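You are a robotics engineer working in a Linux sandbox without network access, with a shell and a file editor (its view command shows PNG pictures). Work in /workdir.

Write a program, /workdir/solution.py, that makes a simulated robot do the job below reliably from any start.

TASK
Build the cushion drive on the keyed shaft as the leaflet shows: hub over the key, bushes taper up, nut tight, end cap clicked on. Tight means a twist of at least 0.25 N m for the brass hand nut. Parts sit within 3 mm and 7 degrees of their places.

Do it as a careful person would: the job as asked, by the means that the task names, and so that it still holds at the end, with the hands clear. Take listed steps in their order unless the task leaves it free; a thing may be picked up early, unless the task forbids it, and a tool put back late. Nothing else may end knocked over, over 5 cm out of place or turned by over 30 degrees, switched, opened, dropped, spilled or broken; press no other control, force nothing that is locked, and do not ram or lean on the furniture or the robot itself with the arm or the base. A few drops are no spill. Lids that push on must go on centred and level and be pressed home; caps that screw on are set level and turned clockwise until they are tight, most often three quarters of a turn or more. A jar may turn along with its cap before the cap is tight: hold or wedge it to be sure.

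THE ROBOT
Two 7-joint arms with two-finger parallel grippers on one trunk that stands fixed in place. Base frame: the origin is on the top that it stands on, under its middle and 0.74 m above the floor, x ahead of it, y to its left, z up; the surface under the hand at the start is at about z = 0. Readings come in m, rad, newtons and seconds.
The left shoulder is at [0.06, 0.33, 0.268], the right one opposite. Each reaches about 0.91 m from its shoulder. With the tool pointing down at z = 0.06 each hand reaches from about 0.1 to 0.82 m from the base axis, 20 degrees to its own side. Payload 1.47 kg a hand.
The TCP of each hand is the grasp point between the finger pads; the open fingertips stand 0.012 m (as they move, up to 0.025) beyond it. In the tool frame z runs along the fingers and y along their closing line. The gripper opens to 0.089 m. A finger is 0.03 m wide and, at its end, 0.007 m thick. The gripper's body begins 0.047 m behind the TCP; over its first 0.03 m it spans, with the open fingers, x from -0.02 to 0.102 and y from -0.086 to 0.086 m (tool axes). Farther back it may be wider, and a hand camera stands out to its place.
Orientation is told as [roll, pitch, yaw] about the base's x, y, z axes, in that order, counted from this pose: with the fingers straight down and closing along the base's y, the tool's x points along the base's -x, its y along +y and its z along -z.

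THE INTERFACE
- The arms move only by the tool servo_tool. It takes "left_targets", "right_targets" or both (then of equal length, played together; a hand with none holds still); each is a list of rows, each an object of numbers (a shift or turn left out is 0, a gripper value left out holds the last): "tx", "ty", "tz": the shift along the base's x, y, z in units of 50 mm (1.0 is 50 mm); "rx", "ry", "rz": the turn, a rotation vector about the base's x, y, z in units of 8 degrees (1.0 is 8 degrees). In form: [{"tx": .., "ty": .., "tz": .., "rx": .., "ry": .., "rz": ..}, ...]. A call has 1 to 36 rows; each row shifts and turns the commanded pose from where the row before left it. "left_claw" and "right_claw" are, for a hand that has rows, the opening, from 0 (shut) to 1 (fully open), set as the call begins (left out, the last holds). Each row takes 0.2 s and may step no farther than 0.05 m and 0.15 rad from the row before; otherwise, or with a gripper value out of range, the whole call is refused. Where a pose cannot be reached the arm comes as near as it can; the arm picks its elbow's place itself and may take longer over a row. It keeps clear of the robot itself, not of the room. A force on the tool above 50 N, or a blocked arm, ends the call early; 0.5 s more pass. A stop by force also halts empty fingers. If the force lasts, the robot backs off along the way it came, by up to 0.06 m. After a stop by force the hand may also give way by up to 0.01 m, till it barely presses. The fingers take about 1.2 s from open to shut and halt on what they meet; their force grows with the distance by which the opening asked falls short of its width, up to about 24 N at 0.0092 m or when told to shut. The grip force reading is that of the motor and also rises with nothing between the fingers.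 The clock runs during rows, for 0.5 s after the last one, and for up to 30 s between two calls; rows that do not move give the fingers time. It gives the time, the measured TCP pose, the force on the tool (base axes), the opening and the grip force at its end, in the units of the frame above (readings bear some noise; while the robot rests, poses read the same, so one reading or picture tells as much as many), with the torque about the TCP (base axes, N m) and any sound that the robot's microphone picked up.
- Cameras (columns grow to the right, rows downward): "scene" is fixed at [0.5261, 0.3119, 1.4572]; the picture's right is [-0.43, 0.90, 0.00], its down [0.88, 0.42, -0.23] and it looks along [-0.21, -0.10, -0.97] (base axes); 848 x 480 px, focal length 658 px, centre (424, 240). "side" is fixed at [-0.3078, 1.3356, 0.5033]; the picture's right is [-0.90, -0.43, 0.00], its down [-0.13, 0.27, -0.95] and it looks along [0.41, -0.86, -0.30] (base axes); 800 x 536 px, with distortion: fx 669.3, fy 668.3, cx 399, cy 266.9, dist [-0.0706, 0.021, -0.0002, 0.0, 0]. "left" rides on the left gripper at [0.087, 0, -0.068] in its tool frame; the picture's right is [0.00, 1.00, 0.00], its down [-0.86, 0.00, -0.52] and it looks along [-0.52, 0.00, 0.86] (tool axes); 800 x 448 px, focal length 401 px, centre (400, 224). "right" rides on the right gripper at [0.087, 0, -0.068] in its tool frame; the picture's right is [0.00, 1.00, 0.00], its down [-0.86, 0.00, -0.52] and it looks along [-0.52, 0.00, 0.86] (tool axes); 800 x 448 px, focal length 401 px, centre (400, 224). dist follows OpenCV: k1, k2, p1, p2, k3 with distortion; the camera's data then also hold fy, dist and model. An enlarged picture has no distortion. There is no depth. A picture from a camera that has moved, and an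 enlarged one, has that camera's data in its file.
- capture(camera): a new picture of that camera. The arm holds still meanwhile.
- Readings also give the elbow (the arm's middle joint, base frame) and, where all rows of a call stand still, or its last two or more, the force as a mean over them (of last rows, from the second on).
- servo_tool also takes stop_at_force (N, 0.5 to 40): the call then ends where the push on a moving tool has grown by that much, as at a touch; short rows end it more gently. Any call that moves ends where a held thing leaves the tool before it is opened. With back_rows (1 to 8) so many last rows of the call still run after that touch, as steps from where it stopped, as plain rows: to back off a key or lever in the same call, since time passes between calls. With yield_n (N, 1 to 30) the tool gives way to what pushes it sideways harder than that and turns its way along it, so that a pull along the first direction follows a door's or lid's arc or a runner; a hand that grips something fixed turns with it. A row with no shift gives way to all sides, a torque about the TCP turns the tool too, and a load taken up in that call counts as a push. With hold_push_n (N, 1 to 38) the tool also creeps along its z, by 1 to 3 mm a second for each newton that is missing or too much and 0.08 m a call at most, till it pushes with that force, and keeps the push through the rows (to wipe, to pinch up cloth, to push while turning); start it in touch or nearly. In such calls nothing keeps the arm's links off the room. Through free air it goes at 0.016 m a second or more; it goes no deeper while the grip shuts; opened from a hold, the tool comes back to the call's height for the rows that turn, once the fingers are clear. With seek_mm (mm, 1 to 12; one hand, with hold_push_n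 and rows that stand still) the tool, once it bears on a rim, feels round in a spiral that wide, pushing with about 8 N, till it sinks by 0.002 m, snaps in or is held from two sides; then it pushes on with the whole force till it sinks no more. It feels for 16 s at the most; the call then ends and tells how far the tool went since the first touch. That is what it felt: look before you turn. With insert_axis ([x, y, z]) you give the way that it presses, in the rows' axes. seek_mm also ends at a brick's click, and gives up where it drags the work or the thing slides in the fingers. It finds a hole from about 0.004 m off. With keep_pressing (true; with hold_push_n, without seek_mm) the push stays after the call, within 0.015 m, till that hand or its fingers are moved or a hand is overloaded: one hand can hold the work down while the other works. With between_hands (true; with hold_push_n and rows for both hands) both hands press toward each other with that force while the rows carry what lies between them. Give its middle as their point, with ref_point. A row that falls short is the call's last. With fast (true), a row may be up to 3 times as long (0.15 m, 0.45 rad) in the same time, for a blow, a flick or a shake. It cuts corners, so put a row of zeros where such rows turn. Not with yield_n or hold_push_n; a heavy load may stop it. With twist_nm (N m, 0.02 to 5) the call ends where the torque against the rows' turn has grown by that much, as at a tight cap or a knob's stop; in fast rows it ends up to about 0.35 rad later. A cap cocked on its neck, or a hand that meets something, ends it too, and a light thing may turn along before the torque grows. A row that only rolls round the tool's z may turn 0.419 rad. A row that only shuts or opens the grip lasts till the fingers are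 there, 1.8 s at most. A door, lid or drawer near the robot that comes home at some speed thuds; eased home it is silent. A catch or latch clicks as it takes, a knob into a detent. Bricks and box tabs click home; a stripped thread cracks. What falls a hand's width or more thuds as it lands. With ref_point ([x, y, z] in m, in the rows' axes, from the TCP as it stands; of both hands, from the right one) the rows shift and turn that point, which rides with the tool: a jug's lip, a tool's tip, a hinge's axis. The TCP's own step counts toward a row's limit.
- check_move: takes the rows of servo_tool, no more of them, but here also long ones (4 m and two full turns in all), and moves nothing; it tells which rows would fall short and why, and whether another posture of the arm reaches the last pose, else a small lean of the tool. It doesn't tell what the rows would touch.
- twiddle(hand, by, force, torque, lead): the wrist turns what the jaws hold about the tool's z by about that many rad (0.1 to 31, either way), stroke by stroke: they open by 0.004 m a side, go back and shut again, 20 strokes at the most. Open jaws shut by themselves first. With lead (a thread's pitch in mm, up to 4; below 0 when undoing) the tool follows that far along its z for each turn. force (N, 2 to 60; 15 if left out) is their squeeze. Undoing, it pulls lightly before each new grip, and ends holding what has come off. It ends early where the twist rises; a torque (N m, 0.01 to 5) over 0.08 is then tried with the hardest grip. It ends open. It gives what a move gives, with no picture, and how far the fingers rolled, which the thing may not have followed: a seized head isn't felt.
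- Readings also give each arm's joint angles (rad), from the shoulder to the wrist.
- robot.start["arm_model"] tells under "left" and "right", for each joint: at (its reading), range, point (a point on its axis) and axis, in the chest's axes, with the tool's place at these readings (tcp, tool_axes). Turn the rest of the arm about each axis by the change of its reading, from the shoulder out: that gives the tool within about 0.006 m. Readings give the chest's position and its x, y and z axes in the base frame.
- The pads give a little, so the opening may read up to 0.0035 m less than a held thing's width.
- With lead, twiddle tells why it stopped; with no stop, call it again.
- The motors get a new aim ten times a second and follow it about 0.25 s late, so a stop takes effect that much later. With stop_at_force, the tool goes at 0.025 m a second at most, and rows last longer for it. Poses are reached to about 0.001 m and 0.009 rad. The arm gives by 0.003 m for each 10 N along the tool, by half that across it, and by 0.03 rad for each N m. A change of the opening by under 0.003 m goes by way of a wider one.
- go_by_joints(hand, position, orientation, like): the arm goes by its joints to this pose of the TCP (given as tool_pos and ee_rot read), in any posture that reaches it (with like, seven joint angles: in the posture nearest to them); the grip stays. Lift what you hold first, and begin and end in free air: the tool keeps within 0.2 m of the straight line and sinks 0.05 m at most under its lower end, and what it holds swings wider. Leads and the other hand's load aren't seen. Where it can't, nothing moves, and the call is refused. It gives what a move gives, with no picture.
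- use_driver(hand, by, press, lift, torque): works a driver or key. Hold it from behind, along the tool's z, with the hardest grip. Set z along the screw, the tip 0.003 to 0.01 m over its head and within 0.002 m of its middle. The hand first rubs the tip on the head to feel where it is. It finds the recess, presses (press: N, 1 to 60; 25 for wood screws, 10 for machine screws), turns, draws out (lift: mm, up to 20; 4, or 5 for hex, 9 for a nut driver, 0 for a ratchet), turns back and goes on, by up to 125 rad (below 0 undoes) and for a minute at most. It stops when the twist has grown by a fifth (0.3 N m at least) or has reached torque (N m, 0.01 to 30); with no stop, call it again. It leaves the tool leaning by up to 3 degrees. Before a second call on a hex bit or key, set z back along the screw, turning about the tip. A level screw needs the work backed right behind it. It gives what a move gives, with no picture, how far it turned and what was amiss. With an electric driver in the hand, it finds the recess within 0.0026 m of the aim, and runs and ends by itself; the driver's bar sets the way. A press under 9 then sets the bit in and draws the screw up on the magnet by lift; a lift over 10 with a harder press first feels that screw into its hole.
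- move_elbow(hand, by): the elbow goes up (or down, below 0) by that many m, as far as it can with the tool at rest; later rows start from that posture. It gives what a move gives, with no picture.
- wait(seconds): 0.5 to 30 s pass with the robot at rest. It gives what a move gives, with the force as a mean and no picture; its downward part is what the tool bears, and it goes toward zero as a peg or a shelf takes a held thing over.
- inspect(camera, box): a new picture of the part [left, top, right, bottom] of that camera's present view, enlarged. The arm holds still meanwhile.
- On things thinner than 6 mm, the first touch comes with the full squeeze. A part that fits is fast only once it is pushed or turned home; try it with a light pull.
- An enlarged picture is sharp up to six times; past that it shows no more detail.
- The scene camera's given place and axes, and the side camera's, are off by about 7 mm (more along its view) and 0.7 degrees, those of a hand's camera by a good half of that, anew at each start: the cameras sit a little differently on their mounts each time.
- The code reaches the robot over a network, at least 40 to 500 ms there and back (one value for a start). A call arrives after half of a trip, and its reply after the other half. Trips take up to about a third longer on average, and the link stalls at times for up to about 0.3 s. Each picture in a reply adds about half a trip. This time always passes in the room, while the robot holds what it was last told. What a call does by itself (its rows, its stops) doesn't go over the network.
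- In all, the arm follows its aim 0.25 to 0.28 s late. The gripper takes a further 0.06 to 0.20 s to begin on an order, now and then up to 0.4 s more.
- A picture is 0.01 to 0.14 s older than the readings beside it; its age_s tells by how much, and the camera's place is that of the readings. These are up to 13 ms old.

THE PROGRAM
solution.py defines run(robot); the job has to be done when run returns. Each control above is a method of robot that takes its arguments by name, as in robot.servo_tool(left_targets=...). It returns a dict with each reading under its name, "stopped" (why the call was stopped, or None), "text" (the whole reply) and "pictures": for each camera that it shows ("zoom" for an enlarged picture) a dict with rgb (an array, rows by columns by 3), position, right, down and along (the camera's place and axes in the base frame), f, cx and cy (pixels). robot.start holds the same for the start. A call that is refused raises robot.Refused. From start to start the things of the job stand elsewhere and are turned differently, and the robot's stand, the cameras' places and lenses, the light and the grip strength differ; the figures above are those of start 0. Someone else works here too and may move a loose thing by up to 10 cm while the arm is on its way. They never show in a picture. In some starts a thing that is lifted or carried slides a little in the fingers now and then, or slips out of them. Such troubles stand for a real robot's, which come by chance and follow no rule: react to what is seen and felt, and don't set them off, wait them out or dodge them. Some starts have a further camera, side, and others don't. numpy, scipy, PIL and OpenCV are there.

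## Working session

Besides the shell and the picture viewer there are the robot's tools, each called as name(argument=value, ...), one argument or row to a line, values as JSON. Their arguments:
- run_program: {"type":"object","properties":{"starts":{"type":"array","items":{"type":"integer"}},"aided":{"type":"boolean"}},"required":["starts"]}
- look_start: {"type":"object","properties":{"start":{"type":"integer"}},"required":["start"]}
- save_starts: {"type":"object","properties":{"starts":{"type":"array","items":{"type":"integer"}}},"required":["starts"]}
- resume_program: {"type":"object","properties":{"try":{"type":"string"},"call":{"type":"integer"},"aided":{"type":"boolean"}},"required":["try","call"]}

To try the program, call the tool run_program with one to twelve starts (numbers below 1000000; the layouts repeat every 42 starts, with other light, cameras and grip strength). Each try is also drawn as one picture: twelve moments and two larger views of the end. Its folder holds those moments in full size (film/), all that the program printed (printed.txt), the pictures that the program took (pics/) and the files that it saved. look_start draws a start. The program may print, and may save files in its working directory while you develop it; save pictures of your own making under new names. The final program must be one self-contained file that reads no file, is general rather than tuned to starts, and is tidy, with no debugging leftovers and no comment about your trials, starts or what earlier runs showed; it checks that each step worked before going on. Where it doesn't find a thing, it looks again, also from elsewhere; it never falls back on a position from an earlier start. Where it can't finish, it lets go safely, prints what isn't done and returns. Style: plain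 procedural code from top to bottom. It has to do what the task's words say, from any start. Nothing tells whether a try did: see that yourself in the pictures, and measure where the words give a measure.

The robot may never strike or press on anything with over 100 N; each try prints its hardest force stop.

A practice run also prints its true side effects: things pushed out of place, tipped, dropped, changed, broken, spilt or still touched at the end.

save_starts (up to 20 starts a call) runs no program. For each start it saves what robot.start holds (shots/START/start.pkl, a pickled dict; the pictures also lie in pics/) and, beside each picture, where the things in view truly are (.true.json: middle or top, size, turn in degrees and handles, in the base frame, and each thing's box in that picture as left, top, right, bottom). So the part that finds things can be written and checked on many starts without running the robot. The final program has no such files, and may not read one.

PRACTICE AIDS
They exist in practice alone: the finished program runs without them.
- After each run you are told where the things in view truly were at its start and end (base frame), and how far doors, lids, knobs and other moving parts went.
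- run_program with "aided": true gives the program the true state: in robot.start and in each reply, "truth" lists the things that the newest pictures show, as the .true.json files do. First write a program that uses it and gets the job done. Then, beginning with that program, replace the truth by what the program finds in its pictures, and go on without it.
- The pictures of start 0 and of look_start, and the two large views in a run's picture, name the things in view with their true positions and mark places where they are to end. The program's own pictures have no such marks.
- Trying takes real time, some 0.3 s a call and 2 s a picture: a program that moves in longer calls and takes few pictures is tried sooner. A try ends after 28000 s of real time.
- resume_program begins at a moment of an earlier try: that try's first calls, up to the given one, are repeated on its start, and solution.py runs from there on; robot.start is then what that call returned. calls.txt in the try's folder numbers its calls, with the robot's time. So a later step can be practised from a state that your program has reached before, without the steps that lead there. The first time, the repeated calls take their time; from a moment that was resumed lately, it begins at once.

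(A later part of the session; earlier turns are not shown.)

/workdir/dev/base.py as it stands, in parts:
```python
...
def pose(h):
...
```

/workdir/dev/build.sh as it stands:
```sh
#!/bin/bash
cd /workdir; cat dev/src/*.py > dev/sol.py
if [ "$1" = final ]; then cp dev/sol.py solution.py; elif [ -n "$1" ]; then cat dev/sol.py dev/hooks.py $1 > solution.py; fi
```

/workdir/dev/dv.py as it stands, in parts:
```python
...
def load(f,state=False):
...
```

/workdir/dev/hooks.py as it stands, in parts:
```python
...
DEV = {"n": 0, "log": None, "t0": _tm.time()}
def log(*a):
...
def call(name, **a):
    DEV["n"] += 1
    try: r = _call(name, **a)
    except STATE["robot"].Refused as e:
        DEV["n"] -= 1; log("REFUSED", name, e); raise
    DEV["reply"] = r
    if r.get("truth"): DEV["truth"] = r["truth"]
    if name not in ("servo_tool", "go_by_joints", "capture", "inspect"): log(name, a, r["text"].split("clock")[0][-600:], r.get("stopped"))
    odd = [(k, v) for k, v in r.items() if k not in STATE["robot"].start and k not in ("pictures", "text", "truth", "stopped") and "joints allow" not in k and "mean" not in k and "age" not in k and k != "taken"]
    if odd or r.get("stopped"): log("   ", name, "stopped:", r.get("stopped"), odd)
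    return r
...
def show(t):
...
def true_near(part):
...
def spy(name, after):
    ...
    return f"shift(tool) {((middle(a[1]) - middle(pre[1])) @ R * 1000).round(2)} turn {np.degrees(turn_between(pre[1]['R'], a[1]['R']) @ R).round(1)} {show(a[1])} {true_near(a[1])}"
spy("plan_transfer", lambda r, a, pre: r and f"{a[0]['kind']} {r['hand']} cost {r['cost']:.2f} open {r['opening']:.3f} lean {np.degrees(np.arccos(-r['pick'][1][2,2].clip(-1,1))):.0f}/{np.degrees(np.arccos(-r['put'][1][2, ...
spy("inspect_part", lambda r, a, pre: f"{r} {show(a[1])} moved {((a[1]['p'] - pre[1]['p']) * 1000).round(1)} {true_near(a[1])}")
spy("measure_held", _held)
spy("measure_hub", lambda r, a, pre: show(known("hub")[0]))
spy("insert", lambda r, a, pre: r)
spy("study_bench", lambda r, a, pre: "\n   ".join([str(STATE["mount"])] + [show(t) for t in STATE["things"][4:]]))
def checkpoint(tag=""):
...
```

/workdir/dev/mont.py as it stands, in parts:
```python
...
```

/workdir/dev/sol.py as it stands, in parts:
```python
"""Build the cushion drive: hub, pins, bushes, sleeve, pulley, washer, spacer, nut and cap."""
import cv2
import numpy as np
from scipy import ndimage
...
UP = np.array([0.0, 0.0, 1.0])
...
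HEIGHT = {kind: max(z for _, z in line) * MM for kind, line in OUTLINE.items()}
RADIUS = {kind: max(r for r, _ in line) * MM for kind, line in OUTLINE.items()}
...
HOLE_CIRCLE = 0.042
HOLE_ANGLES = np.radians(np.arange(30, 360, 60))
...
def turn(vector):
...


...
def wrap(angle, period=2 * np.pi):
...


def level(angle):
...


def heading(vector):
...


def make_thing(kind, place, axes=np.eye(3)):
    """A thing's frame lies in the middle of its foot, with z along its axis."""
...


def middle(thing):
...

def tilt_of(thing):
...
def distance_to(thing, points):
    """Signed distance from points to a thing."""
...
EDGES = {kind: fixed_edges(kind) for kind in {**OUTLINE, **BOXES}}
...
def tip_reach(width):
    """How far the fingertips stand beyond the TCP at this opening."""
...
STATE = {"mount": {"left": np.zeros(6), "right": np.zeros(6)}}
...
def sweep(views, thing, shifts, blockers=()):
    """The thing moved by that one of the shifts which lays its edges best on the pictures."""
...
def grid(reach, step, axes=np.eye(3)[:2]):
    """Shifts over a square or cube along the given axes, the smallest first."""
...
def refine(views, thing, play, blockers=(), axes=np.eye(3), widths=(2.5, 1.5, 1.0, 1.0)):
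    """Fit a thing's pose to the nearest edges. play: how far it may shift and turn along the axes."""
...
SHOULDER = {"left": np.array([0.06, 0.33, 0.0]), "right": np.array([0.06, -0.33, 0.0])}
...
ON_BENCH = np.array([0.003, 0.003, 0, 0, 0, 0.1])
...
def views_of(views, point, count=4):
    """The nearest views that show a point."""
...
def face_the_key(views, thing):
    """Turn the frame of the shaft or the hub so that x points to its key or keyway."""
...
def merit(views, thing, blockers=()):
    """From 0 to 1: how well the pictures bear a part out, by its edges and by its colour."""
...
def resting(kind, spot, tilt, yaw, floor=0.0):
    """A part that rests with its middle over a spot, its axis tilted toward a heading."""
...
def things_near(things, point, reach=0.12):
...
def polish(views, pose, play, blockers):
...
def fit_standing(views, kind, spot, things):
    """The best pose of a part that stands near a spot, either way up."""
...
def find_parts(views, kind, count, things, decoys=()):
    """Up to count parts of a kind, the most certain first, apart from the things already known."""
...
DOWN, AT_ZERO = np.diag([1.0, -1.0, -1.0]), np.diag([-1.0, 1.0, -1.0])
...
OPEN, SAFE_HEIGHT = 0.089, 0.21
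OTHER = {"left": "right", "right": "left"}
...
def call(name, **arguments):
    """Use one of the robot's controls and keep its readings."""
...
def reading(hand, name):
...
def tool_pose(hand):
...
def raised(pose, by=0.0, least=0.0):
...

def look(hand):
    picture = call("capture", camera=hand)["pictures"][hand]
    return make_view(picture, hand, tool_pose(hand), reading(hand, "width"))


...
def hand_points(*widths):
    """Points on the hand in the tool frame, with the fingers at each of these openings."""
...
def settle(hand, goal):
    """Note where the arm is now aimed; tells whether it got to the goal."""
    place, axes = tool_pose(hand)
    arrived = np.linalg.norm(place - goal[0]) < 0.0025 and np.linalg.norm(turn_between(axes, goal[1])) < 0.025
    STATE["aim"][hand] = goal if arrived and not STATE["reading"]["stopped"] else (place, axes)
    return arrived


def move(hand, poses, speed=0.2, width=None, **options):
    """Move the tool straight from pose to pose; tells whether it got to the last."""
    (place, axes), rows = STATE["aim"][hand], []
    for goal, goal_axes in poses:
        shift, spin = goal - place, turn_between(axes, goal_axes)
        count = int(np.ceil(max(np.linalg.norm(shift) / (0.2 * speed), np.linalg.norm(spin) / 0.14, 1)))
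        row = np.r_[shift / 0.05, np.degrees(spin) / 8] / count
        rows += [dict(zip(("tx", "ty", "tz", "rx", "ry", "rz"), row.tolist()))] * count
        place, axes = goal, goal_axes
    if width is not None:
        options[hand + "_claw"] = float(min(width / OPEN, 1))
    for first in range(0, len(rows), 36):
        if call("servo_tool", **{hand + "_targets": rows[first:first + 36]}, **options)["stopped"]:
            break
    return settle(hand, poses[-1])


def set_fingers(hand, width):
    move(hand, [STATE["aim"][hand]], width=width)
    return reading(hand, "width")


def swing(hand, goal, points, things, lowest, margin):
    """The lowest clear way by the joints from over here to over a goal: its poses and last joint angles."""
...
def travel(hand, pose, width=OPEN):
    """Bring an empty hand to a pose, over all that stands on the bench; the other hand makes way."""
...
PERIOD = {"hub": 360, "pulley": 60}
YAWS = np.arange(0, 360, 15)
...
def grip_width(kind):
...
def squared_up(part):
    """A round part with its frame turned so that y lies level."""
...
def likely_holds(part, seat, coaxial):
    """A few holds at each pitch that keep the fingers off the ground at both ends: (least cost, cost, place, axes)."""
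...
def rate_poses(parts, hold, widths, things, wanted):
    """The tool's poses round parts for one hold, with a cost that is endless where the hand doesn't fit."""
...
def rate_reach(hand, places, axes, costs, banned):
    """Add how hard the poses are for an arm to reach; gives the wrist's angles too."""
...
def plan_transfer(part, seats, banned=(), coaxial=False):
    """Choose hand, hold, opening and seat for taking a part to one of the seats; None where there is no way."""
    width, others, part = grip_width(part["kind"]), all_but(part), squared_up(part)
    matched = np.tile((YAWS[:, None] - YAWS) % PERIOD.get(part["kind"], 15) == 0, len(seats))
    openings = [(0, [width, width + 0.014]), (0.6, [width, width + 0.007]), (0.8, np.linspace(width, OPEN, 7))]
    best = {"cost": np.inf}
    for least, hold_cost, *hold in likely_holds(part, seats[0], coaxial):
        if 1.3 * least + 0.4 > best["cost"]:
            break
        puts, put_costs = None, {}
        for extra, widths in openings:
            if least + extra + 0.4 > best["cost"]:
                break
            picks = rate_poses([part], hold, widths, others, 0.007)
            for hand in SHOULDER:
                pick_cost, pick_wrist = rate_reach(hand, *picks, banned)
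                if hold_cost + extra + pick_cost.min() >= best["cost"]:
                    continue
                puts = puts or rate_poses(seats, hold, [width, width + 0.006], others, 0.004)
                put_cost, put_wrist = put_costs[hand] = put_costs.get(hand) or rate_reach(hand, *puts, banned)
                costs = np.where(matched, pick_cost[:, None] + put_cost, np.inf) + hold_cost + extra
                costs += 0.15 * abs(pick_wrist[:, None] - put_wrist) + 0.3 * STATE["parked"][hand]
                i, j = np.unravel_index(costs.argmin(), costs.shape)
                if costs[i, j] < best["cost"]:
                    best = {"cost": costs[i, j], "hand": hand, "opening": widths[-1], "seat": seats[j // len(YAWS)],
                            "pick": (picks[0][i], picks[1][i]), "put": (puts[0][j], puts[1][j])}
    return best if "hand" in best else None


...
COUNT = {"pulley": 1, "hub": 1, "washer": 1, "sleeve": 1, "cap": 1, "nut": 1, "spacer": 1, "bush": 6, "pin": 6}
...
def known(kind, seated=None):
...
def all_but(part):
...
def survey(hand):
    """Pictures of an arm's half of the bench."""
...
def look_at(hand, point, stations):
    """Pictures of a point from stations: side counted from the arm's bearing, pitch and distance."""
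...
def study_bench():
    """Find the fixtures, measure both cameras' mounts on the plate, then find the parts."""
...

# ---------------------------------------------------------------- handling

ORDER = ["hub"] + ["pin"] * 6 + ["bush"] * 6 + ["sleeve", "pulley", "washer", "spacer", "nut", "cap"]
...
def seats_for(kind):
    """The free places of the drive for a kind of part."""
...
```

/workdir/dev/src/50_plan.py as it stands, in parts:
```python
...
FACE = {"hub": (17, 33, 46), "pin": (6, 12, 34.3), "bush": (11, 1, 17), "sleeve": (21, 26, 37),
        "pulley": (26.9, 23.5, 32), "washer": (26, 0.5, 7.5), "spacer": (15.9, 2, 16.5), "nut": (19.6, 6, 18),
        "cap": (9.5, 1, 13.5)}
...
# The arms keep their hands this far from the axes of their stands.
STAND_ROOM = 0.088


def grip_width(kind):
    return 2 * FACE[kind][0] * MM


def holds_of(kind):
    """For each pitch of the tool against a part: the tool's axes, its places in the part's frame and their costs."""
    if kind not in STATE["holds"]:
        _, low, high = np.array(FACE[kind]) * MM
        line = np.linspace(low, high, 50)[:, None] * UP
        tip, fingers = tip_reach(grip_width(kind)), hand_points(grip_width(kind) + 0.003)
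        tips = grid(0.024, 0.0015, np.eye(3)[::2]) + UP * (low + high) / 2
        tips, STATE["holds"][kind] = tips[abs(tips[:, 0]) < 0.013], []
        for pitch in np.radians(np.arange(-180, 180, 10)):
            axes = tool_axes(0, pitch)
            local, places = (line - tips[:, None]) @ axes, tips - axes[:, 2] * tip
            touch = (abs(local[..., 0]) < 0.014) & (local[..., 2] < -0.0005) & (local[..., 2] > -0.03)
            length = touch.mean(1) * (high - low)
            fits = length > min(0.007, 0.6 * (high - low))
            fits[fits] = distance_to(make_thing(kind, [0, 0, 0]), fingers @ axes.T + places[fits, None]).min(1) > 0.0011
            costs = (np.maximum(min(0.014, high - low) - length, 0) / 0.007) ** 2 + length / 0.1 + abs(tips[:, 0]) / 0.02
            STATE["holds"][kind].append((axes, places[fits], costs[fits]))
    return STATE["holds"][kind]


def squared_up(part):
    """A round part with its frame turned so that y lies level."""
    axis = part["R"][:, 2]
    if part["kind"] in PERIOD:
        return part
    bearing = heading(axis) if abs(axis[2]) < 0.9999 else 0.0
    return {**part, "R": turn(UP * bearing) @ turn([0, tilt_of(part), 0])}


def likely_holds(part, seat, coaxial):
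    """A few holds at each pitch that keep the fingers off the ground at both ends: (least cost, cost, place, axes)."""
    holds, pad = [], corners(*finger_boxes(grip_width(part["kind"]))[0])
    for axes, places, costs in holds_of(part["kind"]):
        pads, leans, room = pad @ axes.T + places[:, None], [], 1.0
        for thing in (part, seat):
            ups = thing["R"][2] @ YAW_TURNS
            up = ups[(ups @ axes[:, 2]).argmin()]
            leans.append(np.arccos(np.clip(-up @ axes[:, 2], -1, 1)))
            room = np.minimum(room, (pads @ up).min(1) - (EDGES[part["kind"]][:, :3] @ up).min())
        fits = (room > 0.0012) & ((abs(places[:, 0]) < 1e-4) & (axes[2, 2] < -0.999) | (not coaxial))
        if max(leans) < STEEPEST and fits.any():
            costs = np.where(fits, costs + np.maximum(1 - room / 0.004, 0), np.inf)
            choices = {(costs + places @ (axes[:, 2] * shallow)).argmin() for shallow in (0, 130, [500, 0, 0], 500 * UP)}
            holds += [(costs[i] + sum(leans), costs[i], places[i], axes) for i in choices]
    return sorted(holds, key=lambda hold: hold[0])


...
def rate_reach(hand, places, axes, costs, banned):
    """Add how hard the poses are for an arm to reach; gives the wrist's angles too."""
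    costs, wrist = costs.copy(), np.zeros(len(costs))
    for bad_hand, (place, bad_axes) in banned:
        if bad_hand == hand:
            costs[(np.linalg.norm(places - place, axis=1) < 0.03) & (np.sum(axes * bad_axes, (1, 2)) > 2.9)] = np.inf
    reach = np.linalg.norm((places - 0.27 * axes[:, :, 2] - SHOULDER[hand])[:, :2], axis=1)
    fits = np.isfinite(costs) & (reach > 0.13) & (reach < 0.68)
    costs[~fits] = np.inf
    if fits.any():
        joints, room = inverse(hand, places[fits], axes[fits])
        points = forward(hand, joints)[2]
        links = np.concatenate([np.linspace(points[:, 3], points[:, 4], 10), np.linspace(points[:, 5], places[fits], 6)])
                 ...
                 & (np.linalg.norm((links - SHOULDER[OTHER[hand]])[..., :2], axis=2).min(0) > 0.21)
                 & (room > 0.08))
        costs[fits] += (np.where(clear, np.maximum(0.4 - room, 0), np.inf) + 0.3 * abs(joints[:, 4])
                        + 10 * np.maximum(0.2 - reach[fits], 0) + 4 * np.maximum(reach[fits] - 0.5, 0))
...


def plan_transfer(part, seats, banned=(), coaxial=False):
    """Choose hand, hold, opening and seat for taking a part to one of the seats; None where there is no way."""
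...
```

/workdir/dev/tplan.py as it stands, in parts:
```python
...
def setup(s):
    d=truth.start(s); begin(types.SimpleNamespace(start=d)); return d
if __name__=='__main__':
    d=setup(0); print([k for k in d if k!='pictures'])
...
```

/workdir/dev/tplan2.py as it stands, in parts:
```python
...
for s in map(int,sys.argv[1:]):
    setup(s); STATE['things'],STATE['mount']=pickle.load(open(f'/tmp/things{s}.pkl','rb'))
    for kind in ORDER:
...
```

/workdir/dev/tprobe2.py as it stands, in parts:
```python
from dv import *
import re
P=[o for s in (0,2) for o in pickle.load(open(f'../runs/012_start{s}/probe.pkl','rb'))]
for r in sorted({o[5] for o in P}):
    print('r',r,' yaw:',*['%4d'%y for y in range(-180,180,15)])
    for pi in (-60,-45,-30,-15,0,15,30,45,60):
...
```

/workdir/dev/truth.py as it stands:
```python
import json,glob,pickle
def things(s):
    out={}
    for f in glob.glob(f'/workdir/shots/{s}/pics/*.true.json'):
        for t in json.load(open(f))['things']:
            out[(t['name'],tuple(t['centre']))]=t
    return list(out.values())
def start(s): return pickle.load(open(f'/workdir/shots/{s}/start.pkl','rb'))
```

```bash
cd /workdir/dev; cat > tdbg.py <<'E'
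from dv import *
from tplan import setup
def dbg(part,seats):
    w=grip_width(part['kind']); others=all_but(part); part=squared_up(part)
    for least,hc,*hold in likely_holds(part,seats[0],False):
        out=[]
        for widths in ([w,w+.014],np.linspace(w,OPEN,7)):
            pk=rate_poses([part],hold,widths,others,.007); out+=[pk[2].min()]+[rate_reach(h,*pk,[])[0].min() for h in SHOULDER]
        pu=rate_poses(seats,hold,[w,w+.006],others,.004); out+=[pu[2].min()]+[rate_reach(h,*pu,[])[0].min() for h in SHOULDER]
        print('%.2f pitch %4.0f tip'%(hc,np.degrees(np.arctan2(-hold[1][0,2],-hold[1][2,2]))),((hold[0]+hold[1][:,2]*tip_reach(w))*1000).round(1),np.array(out).round(2))
if __name__=='__main__':
    s,kind,x=int(sys.argv[1]),sys.argv[2],float(sys.argv[3])
    setup(s); STATE['things'],STATE['mount']=pickle.load(open(f'/tmp/things{s}.pkl','rb'))
    for k in ORDER[:ORDER.index(kind)]: known(k,False)[0].update(seats_for(k)[0],seated=True)
    dbg(min(known(kind,False),key=lambda t:abs(t['p'][0]-x)),seats_for(kind))
E
python3 tdbg.py 0 washer 0; python3 tdbg.py 20 pin .092
```

```text
0.55 pitch   -0 tip [0.  0.  2.5] [0.26  inf  inf 0.26  inf  inf 0.   0.06 0.15]
1.21 pitch  -10 tip [7.5 0.  4. ] [0.7   inf  inf 0.7   inf  inf 0.26 0.3  0.27]
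1.21 pitch   10 tip [-7.5  0.   4. ] [0.7   inf  inf 0.7   inf  inf 0.26 0.27 0.31]
1.32 pitch  -20 tip [12.  0.  7.] [0.75  inf  inf 0.75  inf  inf 0.42 0.51 0.44]
1.32 pitch   20 tip [-12.   0.   7.] [0.75  inf  inf 0.75  inf  inf 0.42 0.43 0.52]
1.25 pitch  -50 tip [ 9.  0. 13.] [1.37  inf  inf 1.37  inf  inf 1.   1.22 1.05]
1.25 pitch   50 tip [-9.  0. 13.] [ inf  inf  inf  inf  inf  inf 1.   1.07 1.36]
1.15 pitch  -60 tip [ 7.5  0.  14.5] [1.54  inf  inf 1.54  inf  inf 1.17 1.48 1.22]
1.15 pitch   60 tip [-7.5  0.  14.5] [ inf  inf  inf  inf  inf  inf 1.17 1.31 1.57]
0.14 pitch   -0 tip [ 0.   0.  20.2] [inf inf inf inf inf inf  0.  0.  0.]
0.33 pitch   -0 tip [ 0.   0.  23.2] [inf inf inf inf inf inf  0.  0.  0.]
0.14 pitch  -10 tip [ 0.   0.  20.2] [ inf  inf  inf  inf  inf  inf 0.17 0.22 0.18]
0.14 pitch   10 tip [ 0.   0.  20.2] [ inf  inf  inf  inf  inf  inf 0.17 0.18 0.23]
0.33 pitch  -10 tip [ 0.   0.  23.2] [ inf  inf  inf  inf  inf  inf 0.17 0.22 0.18]
0.33 pitch   10 tip [ 0.   0.  23.2] [ inf  inf  inf  inf  inf  inf 0.17 0.18 0.2 ]
0.14 pitch  -20 tip [ 0.   0.  20.2] [ inf  inf  inf  inf  inf  inf 0.35 0.43 0.41]
0.14 pitch   20 tip [ 0.   0.  20.2] [ inf  inf  inf  inf  inf  inf 0.35 0.35 0.48]
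0.92 pitch   -0 tip [ 0.   0.  26.1] [inf inf inf inf inf inf  0.  0.  0.]
0.67 pitch  -10 tip [-10.5   0.   18.6] [ inf  inf  inf  inf  inf  inf 0.17 0.22 0.19]
0.67 pitch   10 tip [10.5  0.  18.6] [ inf  inf  inf  inf  inf  inf 0.17 0.18 0.22]
0.33 pitch  -20 tip [ 0.   0.  23.2] [ inf  inf  inf  inf  inf  inf 0.35 0.43 0.41]
0.33 pitch   20 tip [ 0.   0.  23.2] [ inf  inf  inf  inf  inf  inf 0.35 0.35 0.47]
0.14 pitch  -30 tip [ 0.   0.  20.1] [ inf  inf  inf  inf  inf  inf 0.52 0.66 0.68]
0.14 pitch   30 tip [ 0.   0.  20.1] [ inf  inf  inf  inf  inf  inf 0.52 0.53 0.7 ]
0.62 pitch  -20 tip [-9.   0.  12.6] [ inf  inf  inf  inf  inf  inf 0.35 0.44 0.5 ]
0.62 pitch   20 tip [ 9.   0.  12.6] [ inf  inf  inf  inf  inf  inf 0.35 0.35 0.5 ]
0.33 pitch  -30 tip [ 0.   0.  23.2] [ inf  inf  inf  inf  inf  inf 0.52 0.65 0.69]
0.33 pitch   30 tip [ 0.   0.  23.2] [ inf  inf  inf  inf  inf  inf 0.52 0.53 0.7 ]
0.14 pitch  -40 tip [ 0.   0.  20.1] [ inf  inf  inf  inf  inf  inf 0.74 0.94 0.97]
0.14 pitch   40 tip [ 0.   0.  20.1] [ inf  inf  inf  inf  inf  inf 0.74 0.8  0.99]
1.26 pitch  -10 tip [ 4.5  0.  27.6] [ inf  inf  inf  inf  inf  inf 0.17 0.23 0.18]
1.26 pitch   10 tip [-4.5  0.  27.6] [ inf  inf  inf  inf  inf  inf 0.17 0.18 0.18]
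0.33 pitch  -40 tip [ 0.   0.  23.2] [ inf  inf  inf  inf  inf  inf 0.7  0.89 0.9 ]
0.33 pitch   40 tip [ 0.   0.  23.2] [ inf  inf  inf  inf  inf  inf 0.7  0.73 0.92]
0.76 pitch  -30 tip [-7.5  0.  15.6] [ inf  inf  inf  inf  inf  inf 0.52 0.68 0.72]
0.76 pitch   30 tip [ 7.5  0.  15.6] [ inf  inf  inf  inf  inf  inf 0.52 0.53 0.72]
0.42 pitch  -40 tip [-4.5  0.  15.6] [ inf  inf  inf  inf  inf  inf 0.92 1.13 1.17]
0.42 pitch   40 tip [ 4.5  0.  15.6] [ inf  inf  inf  inf  inf  inf 0.92 1.02 1.17]
0.14 pitch  -50 tip [ 0.   0.  20.2] [ inf  inf  inf  inf  inf  inf 1.65 1.92 1.86]
0.14 pitch   50 tip [ 0.   0.  20.2] [ inf  inf  inf  inf  inf  inf 1.65 1.76 1.93]
0.20 pitch  -50 tip [ 0.   0.  21.6] [ inf  inf  inf  inf  inf  inf 1.   1.26 1.21]
0.20 pitch   50 tip [ 0.   0.  21.6] [ inf  inf  inf  inf  inf  inf 1.   1.1  1.27]
1.52 pitch  -20 tip [12.   0.  30.6] [ inf  inf  inf  inf  inf  inf 0.42 0.52 0.55]
1.52 pitch   20 tip [-12.    0.   30.6] [ inf  inf  inf  inf  inf  inf 0.42 0.46 0.52]
0.23 pitch  -60 tip [ 0.   0.  21.6] [ inf  inf  inf 1.05  inf  inf 1.83 2.15 2.09]
0.23 pitch   60 tip [ 0.   0.  21.6] [inf inf inf inf inf inf inf inf inf]
0.93 pitch  -50 tip [-4.5  0.  17.2] [ inf  inf  inf  inf  inf  inf 1.23 1.53 1.56]
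0.93 pitch   50 tip [ 4.5  0.  17.2] [ inf  inf  inf  inf  inf  inf 1.23 1.42 1.56]
1.63 pitch  -30 tip [12.   0.  33.6] [ inf  inf  inf  inf  inf  inf 1.02 1.15 1.06]
1.63 pitch   30 tip [-12.    0.   33.6] [ inf  inf  inf  inf  inf  inf 1.02 1.03 1.19]
1.44 pitch  -40 tip [10.5  0.  35.2] [ inf  inf  inf  inf  inf  inf 0.7  0.87 0.94]
1.44 pitch   40 tip [-10.5   0.   35.2] [ inf  inf  inf  inf  inf  inf 0.7  0.78 0.94]
0.86 pitch  -60 tip [-3.   0.  17.2] [ inf  inf  inf 1.08  inf  inf  inf  inf  inf]
0.86 pitch   60 tip [ 3.   0.  17.2] [inf inf inf inf inf inf inf inf inf]
1.37 pitch  -50 tip [ 9.   0.  36.6] [ inf  inf  inf  inf  inf  inf 0.87 1.11 1.06]
1.37 pitch   50 tip [-9.   0.  36.6] [ inf  inf  inf  inf  inf  inf 0.87 0.97 1.15]
1.18 pitch  -60 tip [ 7.5  0.  38.2] [ inf  inf  inf  inf  inf  inf 1.05 1.36 1.31]
1.18 pitch   60 tip [-7.5  0.  38.2] [ inf  inf  inf  inf  inf  inf 1.05 1.2  1.4 ]
```

```bash
cd /workdir/dev; python3 - <<'E'
s=open('src/50_plan.py').read()
s=s.replace("fits = length > min(0.007, 0.6 * (high - low))","enough = min(0.014, high - low)\n            fits = length > 0.45 * enough")
s=s.replace("costs = (np.maximum(min(0.014, high - low) - length, 0) / 0.007) ** 2 +","costs = 4 * np.maximum(1 - length / enough, 0) ** 2 +")
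s=s.replace("for shallow in (0, 130, [500, 0, 0], 500 * UP)}","\n                       for shallow in (0, 130, [400, 0, 0], [1500, 0, 0], 500 * UP)}")
s=s.replace("STAND_ROOM = 0.088","STAND_ROOM = 0.086")
s=s.replace("""    bearing = heading(axis) if abs(axis[2]) < 0.9999 else 0.0
    return {**part, "R": turn(UP * bearing) @""","""    if abs(axis[2]) > 0.9999:
        axis = part["p"] - SHOULDER[nearer_hand(part["p"])]
    return {**part, "R": turn(UP * heading(axis)) @""")
s=s.replace("& (room > 0.08))","& (room > 0.02))")
s=s.replace("np.where(clear, np.maximum(0.4 - room, 0), np.inf)","np.where(clear, 0.04 / np.maximum(room, 0.02), np.inf)")
s=s.replace("def grip_width(kind):",'''def nearer_hand(point):
    return "left" if point[1] > 0 else "right"


def grip_width(kind):''')
open('src/50_plan.py','w').write(s)
E
./build.sh; python3 tprobe3.py;  time python3 tplan2.py 19 0 20 | grep -v "0/0" | cut -c1-170; python3 - <<'E'
from dv import *
from tplan import setup
setup(0); STATE['things'],STATE['mount']=pickle.load(open(f'/tmp/things0.pkl','rb'))
known('hub')[0].update(seats_for('hub')[0],seated=True)
for kind in ('pin','bush','washer','sleeve','nut','cap','spacer'):
  for r in (.071,.08,.09,.11,.13,.15):
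    if r-RADIUS[kind]<.06: continue
    p=make_thing(kind,SHOULDER['left']+level(-1.6)*r); STATE['things']=[t for t in STATE['things'] if t.get('seated') or t['kind'] not in FACE]+[p]
    q=plan_transfer(p,seats_for(kind)); print(kind,r,q and (q['hand'],round(q['cost'],2),q['opening'],round(np.degrees(np.arccos(-q['pick'][1][2,2].clip(-1,1))))))
E
```

```text
acc&ok 697 acc&bad 3 rej&ok 189 rej&bad 175
[0.26 0.21 0.03] [ 0.89 -0.29  0.06  3.12 -1.57  0.65 -0.48] 1.86 8  row 8 (row 8: joint 4 at its end (1 is at the shoulder); short by 0.077 m and 0.0 rad; anoth
[0.29 0.46 0.04] [-0.27 -0.23  0.09  3.08 -1.85  0.64  2.74] 1.42 8  row 8 (row 8: joint 4 at its end (1 is at the shoulder); short by 0.11 m and 0.0 rad; anothe
[0.11 0.09 0.04] [ 1.31 -0.4  -0.09  3.13  1.47  0.39  0.86] 1.94 10  row 10 (row 10: the arm would meet the robot's body; short by 0.072 m and 0.0 rad; another p
19 pin [ 55.1 242.5  -0. ] tilt 0.0 hd -26 yaw -0.0 m 0.48 0.8s left cost 2.61 open 0.089 lean 30/30 tipz 16.8
19 pin [219.2  90.6  10.3] tilt 97.0 hd -179 yaw 0.9 m 0.40 1.1s left cost 5.44 open 0.026 lean 47/50 tipz 4.4
19 pin [144.1 363.9  10.3] tilt 97.0 hd 27 yaw -152.7 m 0.38 0.5s None
19 bush [ 119.7 -197.9    0. ] tilt 0.0 hd -140 yaw 0.0 m 0.72 1.2s right cost 2.42 open 0.036 lean 20/20 tipz 7.5
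0 hub [105.6 190.8   0. ] tilt 0.0 hd -134 yaw 13.1 m 0.68 2.8s left cost 1.73 open 0.048 lean 20/20 tipz 30.5
0 pin [ 95.  410.9   0. ] tilt 0.0 hd 144 yaw 0.0 m 0.61 0.6s left cost 2.48 open 0.089 lean 30/30 tipz 16.8
0 washer [ 135.2 -204.     0. ] tilt 0.0 hd -19 yaw -0.0 m 0.78 2.5s right cost 3.89 open 0.066 lean 20/20 tipz 5.7
20 hub [112.5 197.4  -0. ] tilt 0.0 hd -79 yaw 46.9 m 0.65 2.3s left cost 1.67 open 0.048 lean 20/20 tipz 30.5
20 pin [202.8 361.3   0. ] tilt 0.0 hd -102 yaw 0.0 m 0.53 1.3s left cost 1.32 open 0.026 lean 20/20 tipz 18.6
20 pin [ 92.  401.7  -0. ] tilt 0.0 hd 61 yaw -0.0 m 0.53 0.7s left cost 2.75 open 0.089 lean 40/40 tipz 14.3
20 pin [653.6 748.5  10.3] tilt 97.0 hd 173 yaw -6.5 m 0.40 0.9s left cost 5.46 open 0.026 lean 57/40 tipz 2.5
20 bush [ 158.1 -181.8   -0. ] tilt 0.0 hd -172 yaw 0.0 m 0.74 1.7s right cost 1.92 open 0.036 lean 10/10 tipz 7.1
20 nut [409.3 356.8  19.5] tilt 90.0 hd -131 yaw -111.6 m 0.29 0.5s None
pin 0.071 ('left', np.float64(3.47), np.float64(0.089), 40)
pin 0.08 ('left', np.float64(2.67), np.float64(0.089), 40)
pin 0.09 ('left', np.float64(2.46), np.float64(0.089), 30)
pin 0.11 ('left', np.float64(1.48), 0.026000000000000002, 30)
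pin 0.13 ('left', np.float64(1.47), 0.026000000000000002, 20)
pin 0.15 ('left', np.float64(1.24), 0.026000000000000002, 20)
bush 0.071 None
bush 0.08 ('left', np.float64(4.5), np.float64(0.089), 40)
bush 0.09 ('left', np.float64(3.45), np.float64(0.089), 40)
bush 0.11 ('left', np.float64(2.4), 0.036, 30)
bush 0.13 ('left', np.float64(2.48), 0.036, 20)
bush 0.15 ('left', np.float64(2.12), 0.036, 20)
washer 0.09 ('left', np.float64(4.6), np.float64(0.089), 40)
washer 0.11 ('left', np.float64(3.59), 0.066, 30)
washer 0.13 ('left', np.float64(3.46), 0.066, 30)
washer 0.15 ('left', np.float64(3.4), 0.066, 20)
sleeve 0.09 ('left', np.float64(1.97), 0.056, 30)
sleeve 0.11 ('left', np.float64(1.47), 0.056, 30)
sleeve 0.13 ('left', np.float64(1.43), 0.056, 20)
sleeve 0.15 ('left', np.float64(1.21), 0.056, 20)
nut 0.08 ('left', np.float64(4.14), np.float64(0.089), 40)
nut 0.09 ('left', np.float64(3.17), np.float64(0.089), 30)
nut 0.11 ('left', np.float64(2.06), 0.053200000000000004, 30)
nut 0.13 ('left', np.float64(1.94), 0.053200000000000004, 20)
nut 0.15 ('left', np.float64(1.64), 0.053200000000000004, 20)
cap 0.071 None
cap 0.08 None
cap 0.09 ('left', np.float64(3.7), np.float64(0.089), 40)
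cap 0.11 ('left', np.float64(2.68), 0.033, 30)
cap 0.13 ('left', np.float64(3.18), 0.033, 20)
cap 0.15 ('left', np.float64(2.48), 0.033, 20)
spacer 0.08 None
spacer 0.09 ('left', np.float64(3.34), np.float64(0.089), 40)
spacer 0.11 ('left', np.float64(2.43), 0.0458, 30)
spacer 0.13 ('left', np.float64(2.55), 0.0458, 20)
spacer 0.15 ('left', np.float64(2.15), 0.0458, 20)
real	0m47.031s
user	0m46.806s
sys	0m0.225s
```

```bash
cd /workdir/dev; python3 - <<'E'
s=open('src/60_job.py').read()
head=s[:s.index("# ---------------------------------------------------------------- handling")]
head=head.rstrip()+'''


def find_again(kind, near):
    """Look for a missing part: round the place where it was last, then over the whole bench."""
    hand, views, parts = nearer_hand(near), [], []
    for side in (None, hand, OTHER[hand]):
        views += survey(side) if side else look_at(hand, near * [1, 1, 0], [(70, 0, 0.31), (0, -10, 0.34), (-70, 0, 0.31)])
        if views:
            parts = find_parts(views, kind, COUNT[kind] - len(known(kind)), STATE["things"], STATE["decoys"])
        if parts and parts[0]["merit"] > 0.36:
            break
    STATE["things"] += [face_the_key(views_of(views, part["p"]), part) if kind == "hub" else part for part in parts[:1]]


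def forget(part):
    """A part is no longer where it was."""
    STATE["things"], STATE["last seen"] = all_but(part), part["p"]
'''
open('src/60_job.py','w').write(head)
s=open('src/50_plan.py').read()
s=s.replace('''"opening": widths[-1], "seat": seats[j // len(YAWS)],
                            "pick": (picks[0][i], picks[1][i]), "put": (puts[0][j], puts[1][j])}''','''"opening": widths[-1], "seats": seats,
                            "pick": (picks[0][i], picks[1][i])}''')
s=s.replace("Choose hand, hold, opening and seat for taking","Choose hand, pose and opening for taking")
s+='''

def plan_put(hand, part, seats, banned):
    """The best seat for the part in a hand and the tool's pose there; None where there is none."""
    (place, axes), width, frame = tool_pose(hand), grip_width(part["kind"]), part["R"]
    if part["kind"] not in PERIOD:
        frame = frame @ turn(UP * (heading(axes[:, 1] @ frame) + np.pi / 2))
    puts = rate_poses(seats, ((place - part["p"]) @ frame, frame.T @ axes), [width, width + 0.006], all_but(part), 0.004)
    costs, wrist = rate_reach(hand, *puts, banned)
    costs += np.where(np.tile(YAWS % PERIOD.get(part["kind"], 15), len(seats)), np.inf, 0)
    best = (costs + 0.15 * abs(wrist - reading(hand, "joint angles")[6])).argmin()
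    return (seats[best // len(YAWS)], (puts[0][best], puts[1][best])) if np.isfinite(costs[best]) else None


def resting_places(part, tilt):
    """Roomy places on the bench, within easy reach, for setting a part down at a tilt."""
    spots = grid(0.42, 0.02) + [0.3, 0, 0]
    spots = spots[abs(spots[:, 0] - 0.33) < 0.14]
    room = np.min([distance_to(thing, spots + UP * 0.01) for thing in all_but(part)], axis=0)
    places = []
    for foot in SHOULDER.values():
        awkward = np.maximum(abs(np.linalg.norm(spots - foot, axis=1) - 0.38) - 0.06, 0)
        spot = spots[(np.minimum(room, 0.09) - awkward - 0.03 * np.linalg.norm(spots - part["p"], axis=1)).argmax()]
        sides = np.radians([-120, -90, -60, 60, 90, 120] if 0 < tilt < np.pi else [0])
        places += [resting(part["kind"], spot, tilt, heading(spot - foot) + side) for side in sides]
    return places
'''
open('src/50_plan.py','w').write(s)
s=open('src/40_arm.py').read()
s=s.replace('''def look(hand):''','''def backed(pose, by):
    return pose[0] - pose[1][:, 2] * by, pose[1]


def look(hand):''')
s=s.replace('''def move(hand, poses, speed=0.2, width=None, **options):
    """Move the tool straight from pose to pose; tells whether it got to the last."""
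    (place, axes), rows = STATE["aim"][hand], []
''','''def rows_through(hand, poses, speed):
    """Rows of the servo that lead straight from pose to pose."""
    (place, axes), rows = STATE["aim"][hand], []
''')
s=s.replace('''        place, axes = goal, goal_axes
    if width is not None:''','''        place, axes = goal, goal_axes
    return rows


def within_reach(hand, pose):
    """Whether the arm would get from here to a pose, give or take a little."""
    text = call("check_move", **{hand + "_targets": rows_through(hand, [pose], 0.2)})["text"]
    return all(float(metres) < 0.0025 for metres in re.findall(r"short by ([\\d.]+) m", text))


def move(hand, poses, speed=0.2, width=None, **options):
    """Move the tool straight from pose to pose; tells whether it got to the last."""
    rows = rows_through(hand, poses, speed)
    if width is not None:''')
s=s.replace("np.linalg.norm(place - goal[0]) < 0.0025 and","np.linalg.norm(place - goal[0]) < 0.004 and")
open('src/40_arm.py','w').write(s)
s=open('src/10_shapes.py').read()
s=s.replace("import cv2\n","import re\n\nimport cv2\n")
open('src/10_shapes.py','w').write(s)
E
cat > src/70_handle.py <<'E'


# ---------------------------------------------------------------- handling

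# The height of each part's foot when it sits home, in the leaflet's order.
SEAT = {"hub": 0.0277, "pin": 0.0283, "bush": 0.0395, "sleeve": 0.0357, "pulley": 0.0397, "washer": 0.0742,
        "spacer": 0.0822, "nut": 0.0992, "cap": 0.118}
# The height of the first thing that a pin or a bush meets on the way there.
ENTRY = {"pin": 0.0357, "bush": 0.0638}


def seats_for(kind):
    """The free places of the drive for a kind of part."""
    base = (known("hub", True) if kind in ("pin", "bush", "pulley") else known("shaft"))[0]
    spots = level(HOLE_ANGLES) * HOLE_CIRCLE @ base["R"].T if kind in ENTRY else np.zeros((1, 3))
    axes = turn(UP * heading(base["R"][:, 0])) if kind in PERIOD else np.eye(3)
    seats = [make_thing(kind, (base["p"] + spot) * [1, 1, 0] + UP * SEAT[kind], axes) for spot in spots]
    return [{**seat, "seated": True} for seat in seats
            if all(np.linalg.norm(seat["p"] - part["p"]) > 0.015 for part in known(kind, True))]


def carried(part, before, after):
    """Where a held part is after the tool has gone from one pose to another."""
    rotation = after[1] @ before[1].T
    return {**part, "p": after[0] + rotation @ (part["p"] - before[0]), "R": rotation @ part["R"]}


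def aligned(tool, part, seat):
    """The tool's pose that brings the held part to a seat by the smallest turn."""
    rotation = Rotation.align_vectors(seat["R"][:, 2], part["R"][:, 2])[0].as_matrix()
    if part["kind"] in PERIOD:
        twist = heading(seat["R"][:, 0]) - heading(rotation @ part["R"][:, 0])
        rotation = turn(UP * wrap(twist, np.radians(PERIOD[part["kind"]]))) @ rotation
    return seat["p"] + rotation @ (tool[0] - part["p"]), rotation @ tool[1]


def holding(hand, part):
    return -0.005 < reading(hand, "width") - grip_width(part["kind"]) < 0.002


def move_with(hand, part, poses, **options):
    """Move a hand with the part in it; tells whether both got there."""
    before = tool_pose(hand)
    arrived = move(hand, poses, **options)
    part.update(carried(part, before, tool_pose(hand)))
    return arrived and holding(hand, part)


def inspect_part(hand, part):
    """Measure a part from close by; tells whether it is there."""
    views, kind = [look(hand)], part["kind"]
    if abs(part["R"][2, 2]) > 0.999:
        seen = fit_standing(views, kind, middle(part) * [1, 1, 0], all_but(part))
    else:
        blockers = things_near(all_but(part), part["p"])
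        seen = polish(views, sweep(views, part, grid(0.003, 0.0005), blockers), ON_BENCH, blockers)
    part.update(face_the_key(views, seen) if kind == "hub" else seen)
    return seen["merit"] > 0.3


def choose_plan(part, banned):
    """A plan straight to the drive, or else to a place on the bench where the part is easier to take."""
    plan = plan_transfer(part, seats_for(part["kind"]), banned, part["kind"] == "nut")
    for tilt in (0, np.radians(97 if part["kind"] == "pin" else 90), np.pi):
        plan = plan or plan_transfer(part, resting_places(part, tilt), banned)
    return plan


def approach(part):
    """Plan, go over the part and measure it, till the plan stands; None where the part is gone."""
    banned = []
    for _ in range(10):
        plan = choose_plan(part, banned)
        if plan is None:
            break
        hand, pick, before = plan["hand"], plan["pick"], dict(part)
        if travel(hand, backed(pick, 0.07), plan["opening"]):
            if not inspect_part(hand, part):
                STATE["decoys"] += [middle(part)] * (before["merit"] < 0.5)
                return forget(part)
            plan["pick"] = aligned(pick, before, part)
            if np.linalg.norm(plan["pick"][0] - pick[0]) > 0.004 or np.sum(plan["pick"][1] * pick[1]) < 2.99:
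                continue
            if within_reach(hand, plan["pick"]):
                return plan
        banned.append((hand, pick))
    raise RuntimeError(f"no way was found to take the {part['kind']}")


def grasp(plan, part):
    """Close the fingers on a part and lift it; tells whether they hold it."""
    hand, pick = plan["hand"], plan["pick"]
    move(hand, [backed(pick, 0.02)], speed=0.1)
    if move(hand, [pick], stop_at_force=6):
        set_fingers(hand, 0)
        if holding(hand, part):
            place, axes = tool_pose(hand)
            across = axes[:, 1]
            part["R"] = turn(np.cross(across, part["R"][:, 2]) * (across @ part["R"][:, 2])) @ part["R"]
            part["p"] = part["p"] + across * ((place - middle(part)) @ across)
            lifted = raised(pick, 0.012 * (plan["opening"] < OPEN))
            move_with(hand, part, [lifted, backed(lifted, 0.04)], speed=0.1)
            return True
    set_fingers(hand, plan["opening"])
    move(hand, [backed(pick, 0.07)], speed=0.1)
    return False


def carry(hand, part, goal):
    """Carry the held part low and slowly to a pose of the tool; tells whether it got there."""
    place, axes = tool_pose(hand)
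    skin = (EDGES[part["kind"]][::3, :3] @ part["R"].T + part["p"] - place) @ axes
    points = np.vstack([hand_points(grip_width(part["kind"])), skin])
    lowest = place[2] + 0.04 - (points @ axes.T + place)[:, 2].min()
    way, _ = swing(hand, goal, points, all_but(part), lowest, 0.015)
    return way is not None and move_with(hand, part, [*way, goal], speed=0.15)


def measure_held(view, part):
    """Measure how a part lies in the fingers."""
    play = np.array([0.001, 0.0003, 0.0007, 0.003, 0.02, 0.02])
    part.update(refine([view], part, play, axes=view["tool"][1], widths=(4, 3, 2, 1.5, 1)))
    part["merit"] = merit([view], part)


def measure_hub(view, held):
    """Measure the seated hub's place and turn once more."""
    for hub in known("hub", True):
        blockers = [thing for thing in things_near(all_but(hub), hub["p"]) if thing is not held] + [held]
        hub.update(refine([view], hub, np.array([0.0002, 0.0002, 0, 0, 0, 0.03]), blockers, widths=(3, 2, 1.5, 1)))


def entry_over(seat):
    """How far over its seat a part has to be to pass freely."""
    return ENTRY.get(seat["kind"], HEIGHT["shaft"]) - seat["p"][2] if seat.get("seated") else 0.01


def insert(hand, part, seat):
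    """Lower the held part onto its seat; tells whether it sits home."""
    goal = aligned(tool_pose(hand), part, seat)
    move_with(hand, part, [raised(goal, entry_over(seat) + 0.003)], speed=0.05)
    move_with(hand, part, [raised(goal, -0.003)], stop_at_force=8)
    if holding(hand, part) and part["p"][2] > seat["p"][2] + 0.0025:
        move_with(hand, part, [STATE["aim"][hand]], hold_push_n=15, seek_mm=3, insert_axis=[0, 0, -1])
    return holding(hand, part) and part["p"][2] < seat["p"][2] + 0.0025


def release(hand, part):
    set_fingers(hand, grip_width(part["kind"]) + 0.006)
    move(hand, [raised(STATE["aim"][hand], 0.075)], speed=0.1)


def deliver(hand, part, seats):
    """Bring the held part to one of the seats and leave it there; tells whether that worked."""
    banned = []
    for _ in range(4):
        choice = holding(hand, part) and plan_put(hand, part, seats, banned)
        if not choice:
            break
        seat, put = choice
        if not carry(hand, part, raised(put, entry_over(seat) + 0.012)):
            banned.append((hand, put))
            continue
        view = look(hand)
        measure_held(view, part)
        if seat.get("seated") and part["kind"] in ("pin", "bush", "pulley"):
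            measure_hub(view, part)
            seat = min(seats_for(part["kind"]), key=lambda other: np.linalg.norm(other["p"] - seat["p"]))
        if seat.get("seated") and part["kind"] in ("nut", "cap"):
            raise RuntimeError("nut")
        if insert(hand, part, seat):
            release(hand, part)
            part.update(seat)
            return True
        move_with(hand, part, [raised(put, entry_over(seat) + 0.012)], speed=0.05)
    return False


def check_seated(hand, part):
    """Look whether a part sits where it was put."""
    blockers = things_near(all_but(part), part["p"])
    seen = polish([look(hand)], part, np.array([0.0005, 0.0005, 0, 0, 0, 0.05]), blockers)
    if seen["merit"] > 0.25:
        part.update(seen)
    else:
        forget(part)


def next_part(kind):
    """The loose part to take next: awkward ones first, while there is room on the hub, then the nearest."""
    if not known(kind, False):
        find_again(kind, STATE["last seen"])
    foot = SHOULDER["right" if STATE["parked"]["left"] else "left"]
    return min(known(kind, False), default=None, key=lambda part: (
        tilt_of(part) < 0.1, np.linalg.norm(part["p"] - SHOULDER[nearer_hand(part["p"])]) > 0.17,
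        np.linalg.norm(part["p"] - foot)))


def install(kind):
    """Make one attempt to bring a part of this kind to the drive."""
    part = next_part(kind)
    plan = part and approach(part)
    if not plan or not grasp(plan, part):
        return
    hand = plan["hand"]
    if deliver(hand, part, plan["seats"]):
        if part.get("seated"):
            check_seated(hand, part)
    elif not holding(hand, part):
        forget(part)
    elif not deliver(hand, part, resting_places(part, 0)):
        raise RuntimeError(f"the {kind} could not be put down")


def begin(robot):
    STATE.update(robot=robot, reading=robot.start, holds={}, decoys=[], parked={"left": False, "right": False})
    STATE["aim"] = {hand: tool_pose(hand) for hand in SHOULDER}
    STATE["last seen"] = np.array([0.3, 0, 0])
    STATE["things"] = [make_thing("stand", foot) for foot in SHOULDER.values()]
    STATE["things"] += [make_thing("post", [0, 0, 0]), make_thing("pole", [-0.012, 0, 0.11], turn([0, -0.22, 0]))]
E
python3 - <<'E'
s=open('hooks.py').read()
a=s.index('spy("plan_transfer"'); b=s.index('spy("inspect_part"')
s=s[:a]+'''_lean = lambda pose: round(np.degrees(np.arccos(-pose[1][2,2].clip(-1,1))))
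spy("plan_transfer", lambda r, a, pre: r and f"{a[0]['kind']} {r['hand']} cost {r['cost']:.2f} open {r['opening']:.3f} lean {_lean(r['pick'])} pick {r['pick'][0]} to {'drive' if r['seats'][0].get('seated') else show(r['seats'][0])}")
spy("plan_put", lambda r, a, pre: r and f"lean {_lean(r[1])} seat {r[0]['p']}")
spy("find_again", lambda r, a, pre: [show(t) for t in known(a[0], False)])
spy("check_seated", lambda r, a, pre: f"{any(t is a[1] for t in STATE['things'])} {show(a[1])} {true_near(a[1])}")
'''+s[b:]
s=s.replace('spy("insert", lambda r, a, pre: r)','spy("insert", lambda r, a, pre: f"{r} off seat {((a[1][\'p\'] - a[2][\'p\']) * 1000).round(1)}")')
s=s.replace('''if name not in ("servo_tool", "go_by_joints", "capture", "inspect"): log(''','''if name == "check_move":
        if "every" not in r["text"]: log(r["text"])
        return r
    if name not in ("servo_tool", "go_by_joints", "capture", "inspect"): log(''')
s=s.replace('''if odd or r.get("stopped"): log("   ", name, "stopped:", r.get("stopped"), odd)''','''if odd or r.get("stopped"): log("   ", name, "stopped:", (r.get("stopped") or "").split("; the commanded")[0], [o for o in odd if not o[0].startswith("stopped")])''')
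open('hooks.py','w').write(s)
E
cat > p_first.py <<'E'


def run(robot):
    begin(robot)
    study_bench()
    try:
        for kind in SEAT:
            for _ in range(COUNT[kind] + 3):
                if len(known(kind, True)) < COUNT[kind]:
                    checkpoint(kind)
                    install(kind)
            if len(known(kind, True)) < COUNT[kind]:
                raise RuntimeError("gave up")
    except RuntimeError as e:
        print("stopped at", kind, e); checkpoint("stop")
    print(STATE["reading"]["clock"], _tm.time() - DEV["t0"])
E
./build.sh /workdir/dev/p_first.py; python3 -m pyflakes sol.py 2>&1 | head; python3 - <<'E'
from dv import *
from tplan import setup
setup(19); STATE.update(pickle.load(open('../runs/010_start19/s0056.pkl','rb')))
for p in known('pin',False)[-2:]:
    t0=time.time(); r=choose_plan(p,[]); print(time.time()-t0,r['hand'],r['cost'],show(r['seats'][0]))
    before=r['pick']; STATE['reading']=dict(STATE['reading']); h=r['hand']
    STATE['reading'][h+'_tool_pos']=before[0]; STATE['reading'][h+'_ee_rot']=Rotation.from_matrix(before[1]@AT_ZERO).as_euler('xyz')
    s,put=plan_put(h,p,r['seats'],[]); print(show(s),put[0],put[1][:,2]); print(aligned(before,p,s)[0])
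E
```

```text
python3.13: No module named pyflakesTraceback (most recent call last):
  File "<stdin>", line 5, in <module>
TypeError: 'NoneType' object is not subscriptable
```

```bash
cd /workdir/dev; python3 - <<'E'
from tdbg import *
setup(19); STATE.update(pickle.load(open('../runs/010_start19/s0056.pkl','rb')))
p=known('pin',False)[-2]; print(show(p)); S=resting_places(p,np.radians(97)); print([show(s) for s in S[::6]])
dbg(p,S)
E
```

```text
pin [144.3 363.9  10.3] tilt 97.0 hd 28 yaw -152.2 m 0.39
['pin [217.3 -83.4  10.3] tilt 97.0 hd 169 yaw -11.1 m 0.00', 'pin [ 391.9 -387.    10.3] tilt 97.0 hd -132 yaw 47.7 m 0.00']
0.24 pitch -100 tip [ 1.5  0.  32.2] [ inf  inf  inf  inf  inf  inf 0.05 0.13 0.19]
0.24 pitch  100 tip [-1.5  0.  32.2] [ inf  inf  inf  inf  inf  inf 0.05 0.13 0.19]
0.27 pitch -100 tip [ 1.5  0.  29.1] [ inf  inf  inf  inf  inf  inf 0.05 0.13 0.18]
0.27 pitch  100 tip [-1.5  0.  29.1] [ inf  inf  inf  inf  inf  inf 0.05 0.13 0.18]
0.28 pitch -100 tip [ 0.   0.  29.1] [ inf  inf  inf  inf  inf  inf 0.05 0.13 0.18]
0.28 pitch  100 tip [ 0.   0.  29.1] [ inf  inf  inf  inf  inf  inf 0.05 0.13 0.18]
0.38 pitch  -90 tip [ 1.5  0.  27.6] [ inf  inf  inf  inf  inf  inf 0.12 0.22 0.23]
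0.38 pitch   90 tip [-1.5  0.  27.6] [ inf  inf  inf  inf  inf  inf 0.12 0.23 0.27]
0.36 pitch -110 tip [ 0.   0.  30.6] [ inf  inf  inf  inf  inf  inf 0.23 0.38 0.4 ]
0.36 pitch  110 tip [ 0.   0.  30.6] [ inf  inf  inf  inf  inf  inf 0.23 0.36 0.34]
0.69 pitch -110 tip [-1.5  0.  32.2] [ inf  inf  inf  inf  inf  inf 0.23 0.37 0.4 ]
0.69 pitch  110 tip [ 1.5  0.  32.2] [ inf  inf  inf  inf  inf  inf 0.23 0.36 0.34]
0.76 pitch -120 tip [-1.5  0.  30.6] [ inf  inf  inf  inf  inf  inf 0.4  0.6  0.63]
0.76 pitch  120 tip [ 1.5  0.  30.6] [ inf  inf  inf  inf  inf  inf 0.4  0.56 0.49]
1.04 pitch -120 tip [-3.   0.  30.6] [ inf  inf  inf  inf  inf  inf 0.4  0.6  0.62]
1.04 pitch  120 tip [ 3.   0.  30.6] [ inf  inf  inf  inf  inf  inf 0.4  0.56 0.49]
1.31 pitch -130 tip [-4.5  0.  33.6] [ inf  inf  inf  inf  inf  inf 0.58 0.88 0.84]
1.31 pitch  130 tip [ 4.5  0.  33.6] [ inf  inf  inf  inf  inf  inf 0.58 0.84 0.74]
1.32 pitch  -60 tip [-3.   0.  17.2] [ inf  inf  inf  inf  inf  inf 0.65 0.93 0.84]
1.32 pitch   60 tip [ 3.   0.  17.2] [ inf  inf  inf  inf  inf  inf 0.65 0.96 0.93]
1.51 pitch  -60 tip [-3.   0.  20.1] [ inf  inf  inf  inf  inf  inf 0.66 0.94 0.85]
1.51 pitch   60 tip [ 3.   0.  20.1] [ inf  inf  inf  inf  inf  inf 0.66 0.97 0.94]
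1.44 pitch -140 tip [-6.   0.  33.6] [ inf  inf  inf  inf  inf  inf 0.75 1.1  1.06]
1.44 pitch  140 tip [ 6.   0.  33.6] [ inf  inf  inf  inf  inf  inf 0.99 1.3  1.2 ]
1.37 pitch  -50 tip [-4.5  0.  12.6] [inf inf inf inf inf inf inf inf inf]
1.37 pitch   50 tip [ 4.5  0.  12.6] [1.13  inf  inf 1.13  inf  inf 0.82 1.17 1.14]
1.70 pitch  -50 tip [-4.5  0.  20.2] [inf inf inf inf inf inf inf inf inf]
1.70 pitch   50 tip [ 4.5  0.  20.2] [1.37  inf  inf 1.37  inf  inf 0.88 1.23 1.2 ]
1.38 pitch  -40 tip [-6.   0.  12.6] [inf inf inf inf inf inf inf inf inf]
1.38 pitch   40 tip [ 6.   0.  12.6] [ inf  inf  inf  inf  inf  inf 0.99 1.32 1.35]
1.70 pitch  -40 tip [-6.   0.  20.1] [inf inf inf inf inf inf inf inf inf]
1.70 pitch   40 tip [ 6.   0.  20.1] [ inf  inf  inf  inf  inf  inf 1.08 1.37 1.44]
2.00 pitch -150 tip [-9.   0.  39.6] [ inf  inf  inf  inf  inf  inf 0.93 1.31 1.28]
2.00 pitch  150 tip [ 9.   0.  39.6] [inf inf inf inf inf inf inf inf inf]
```

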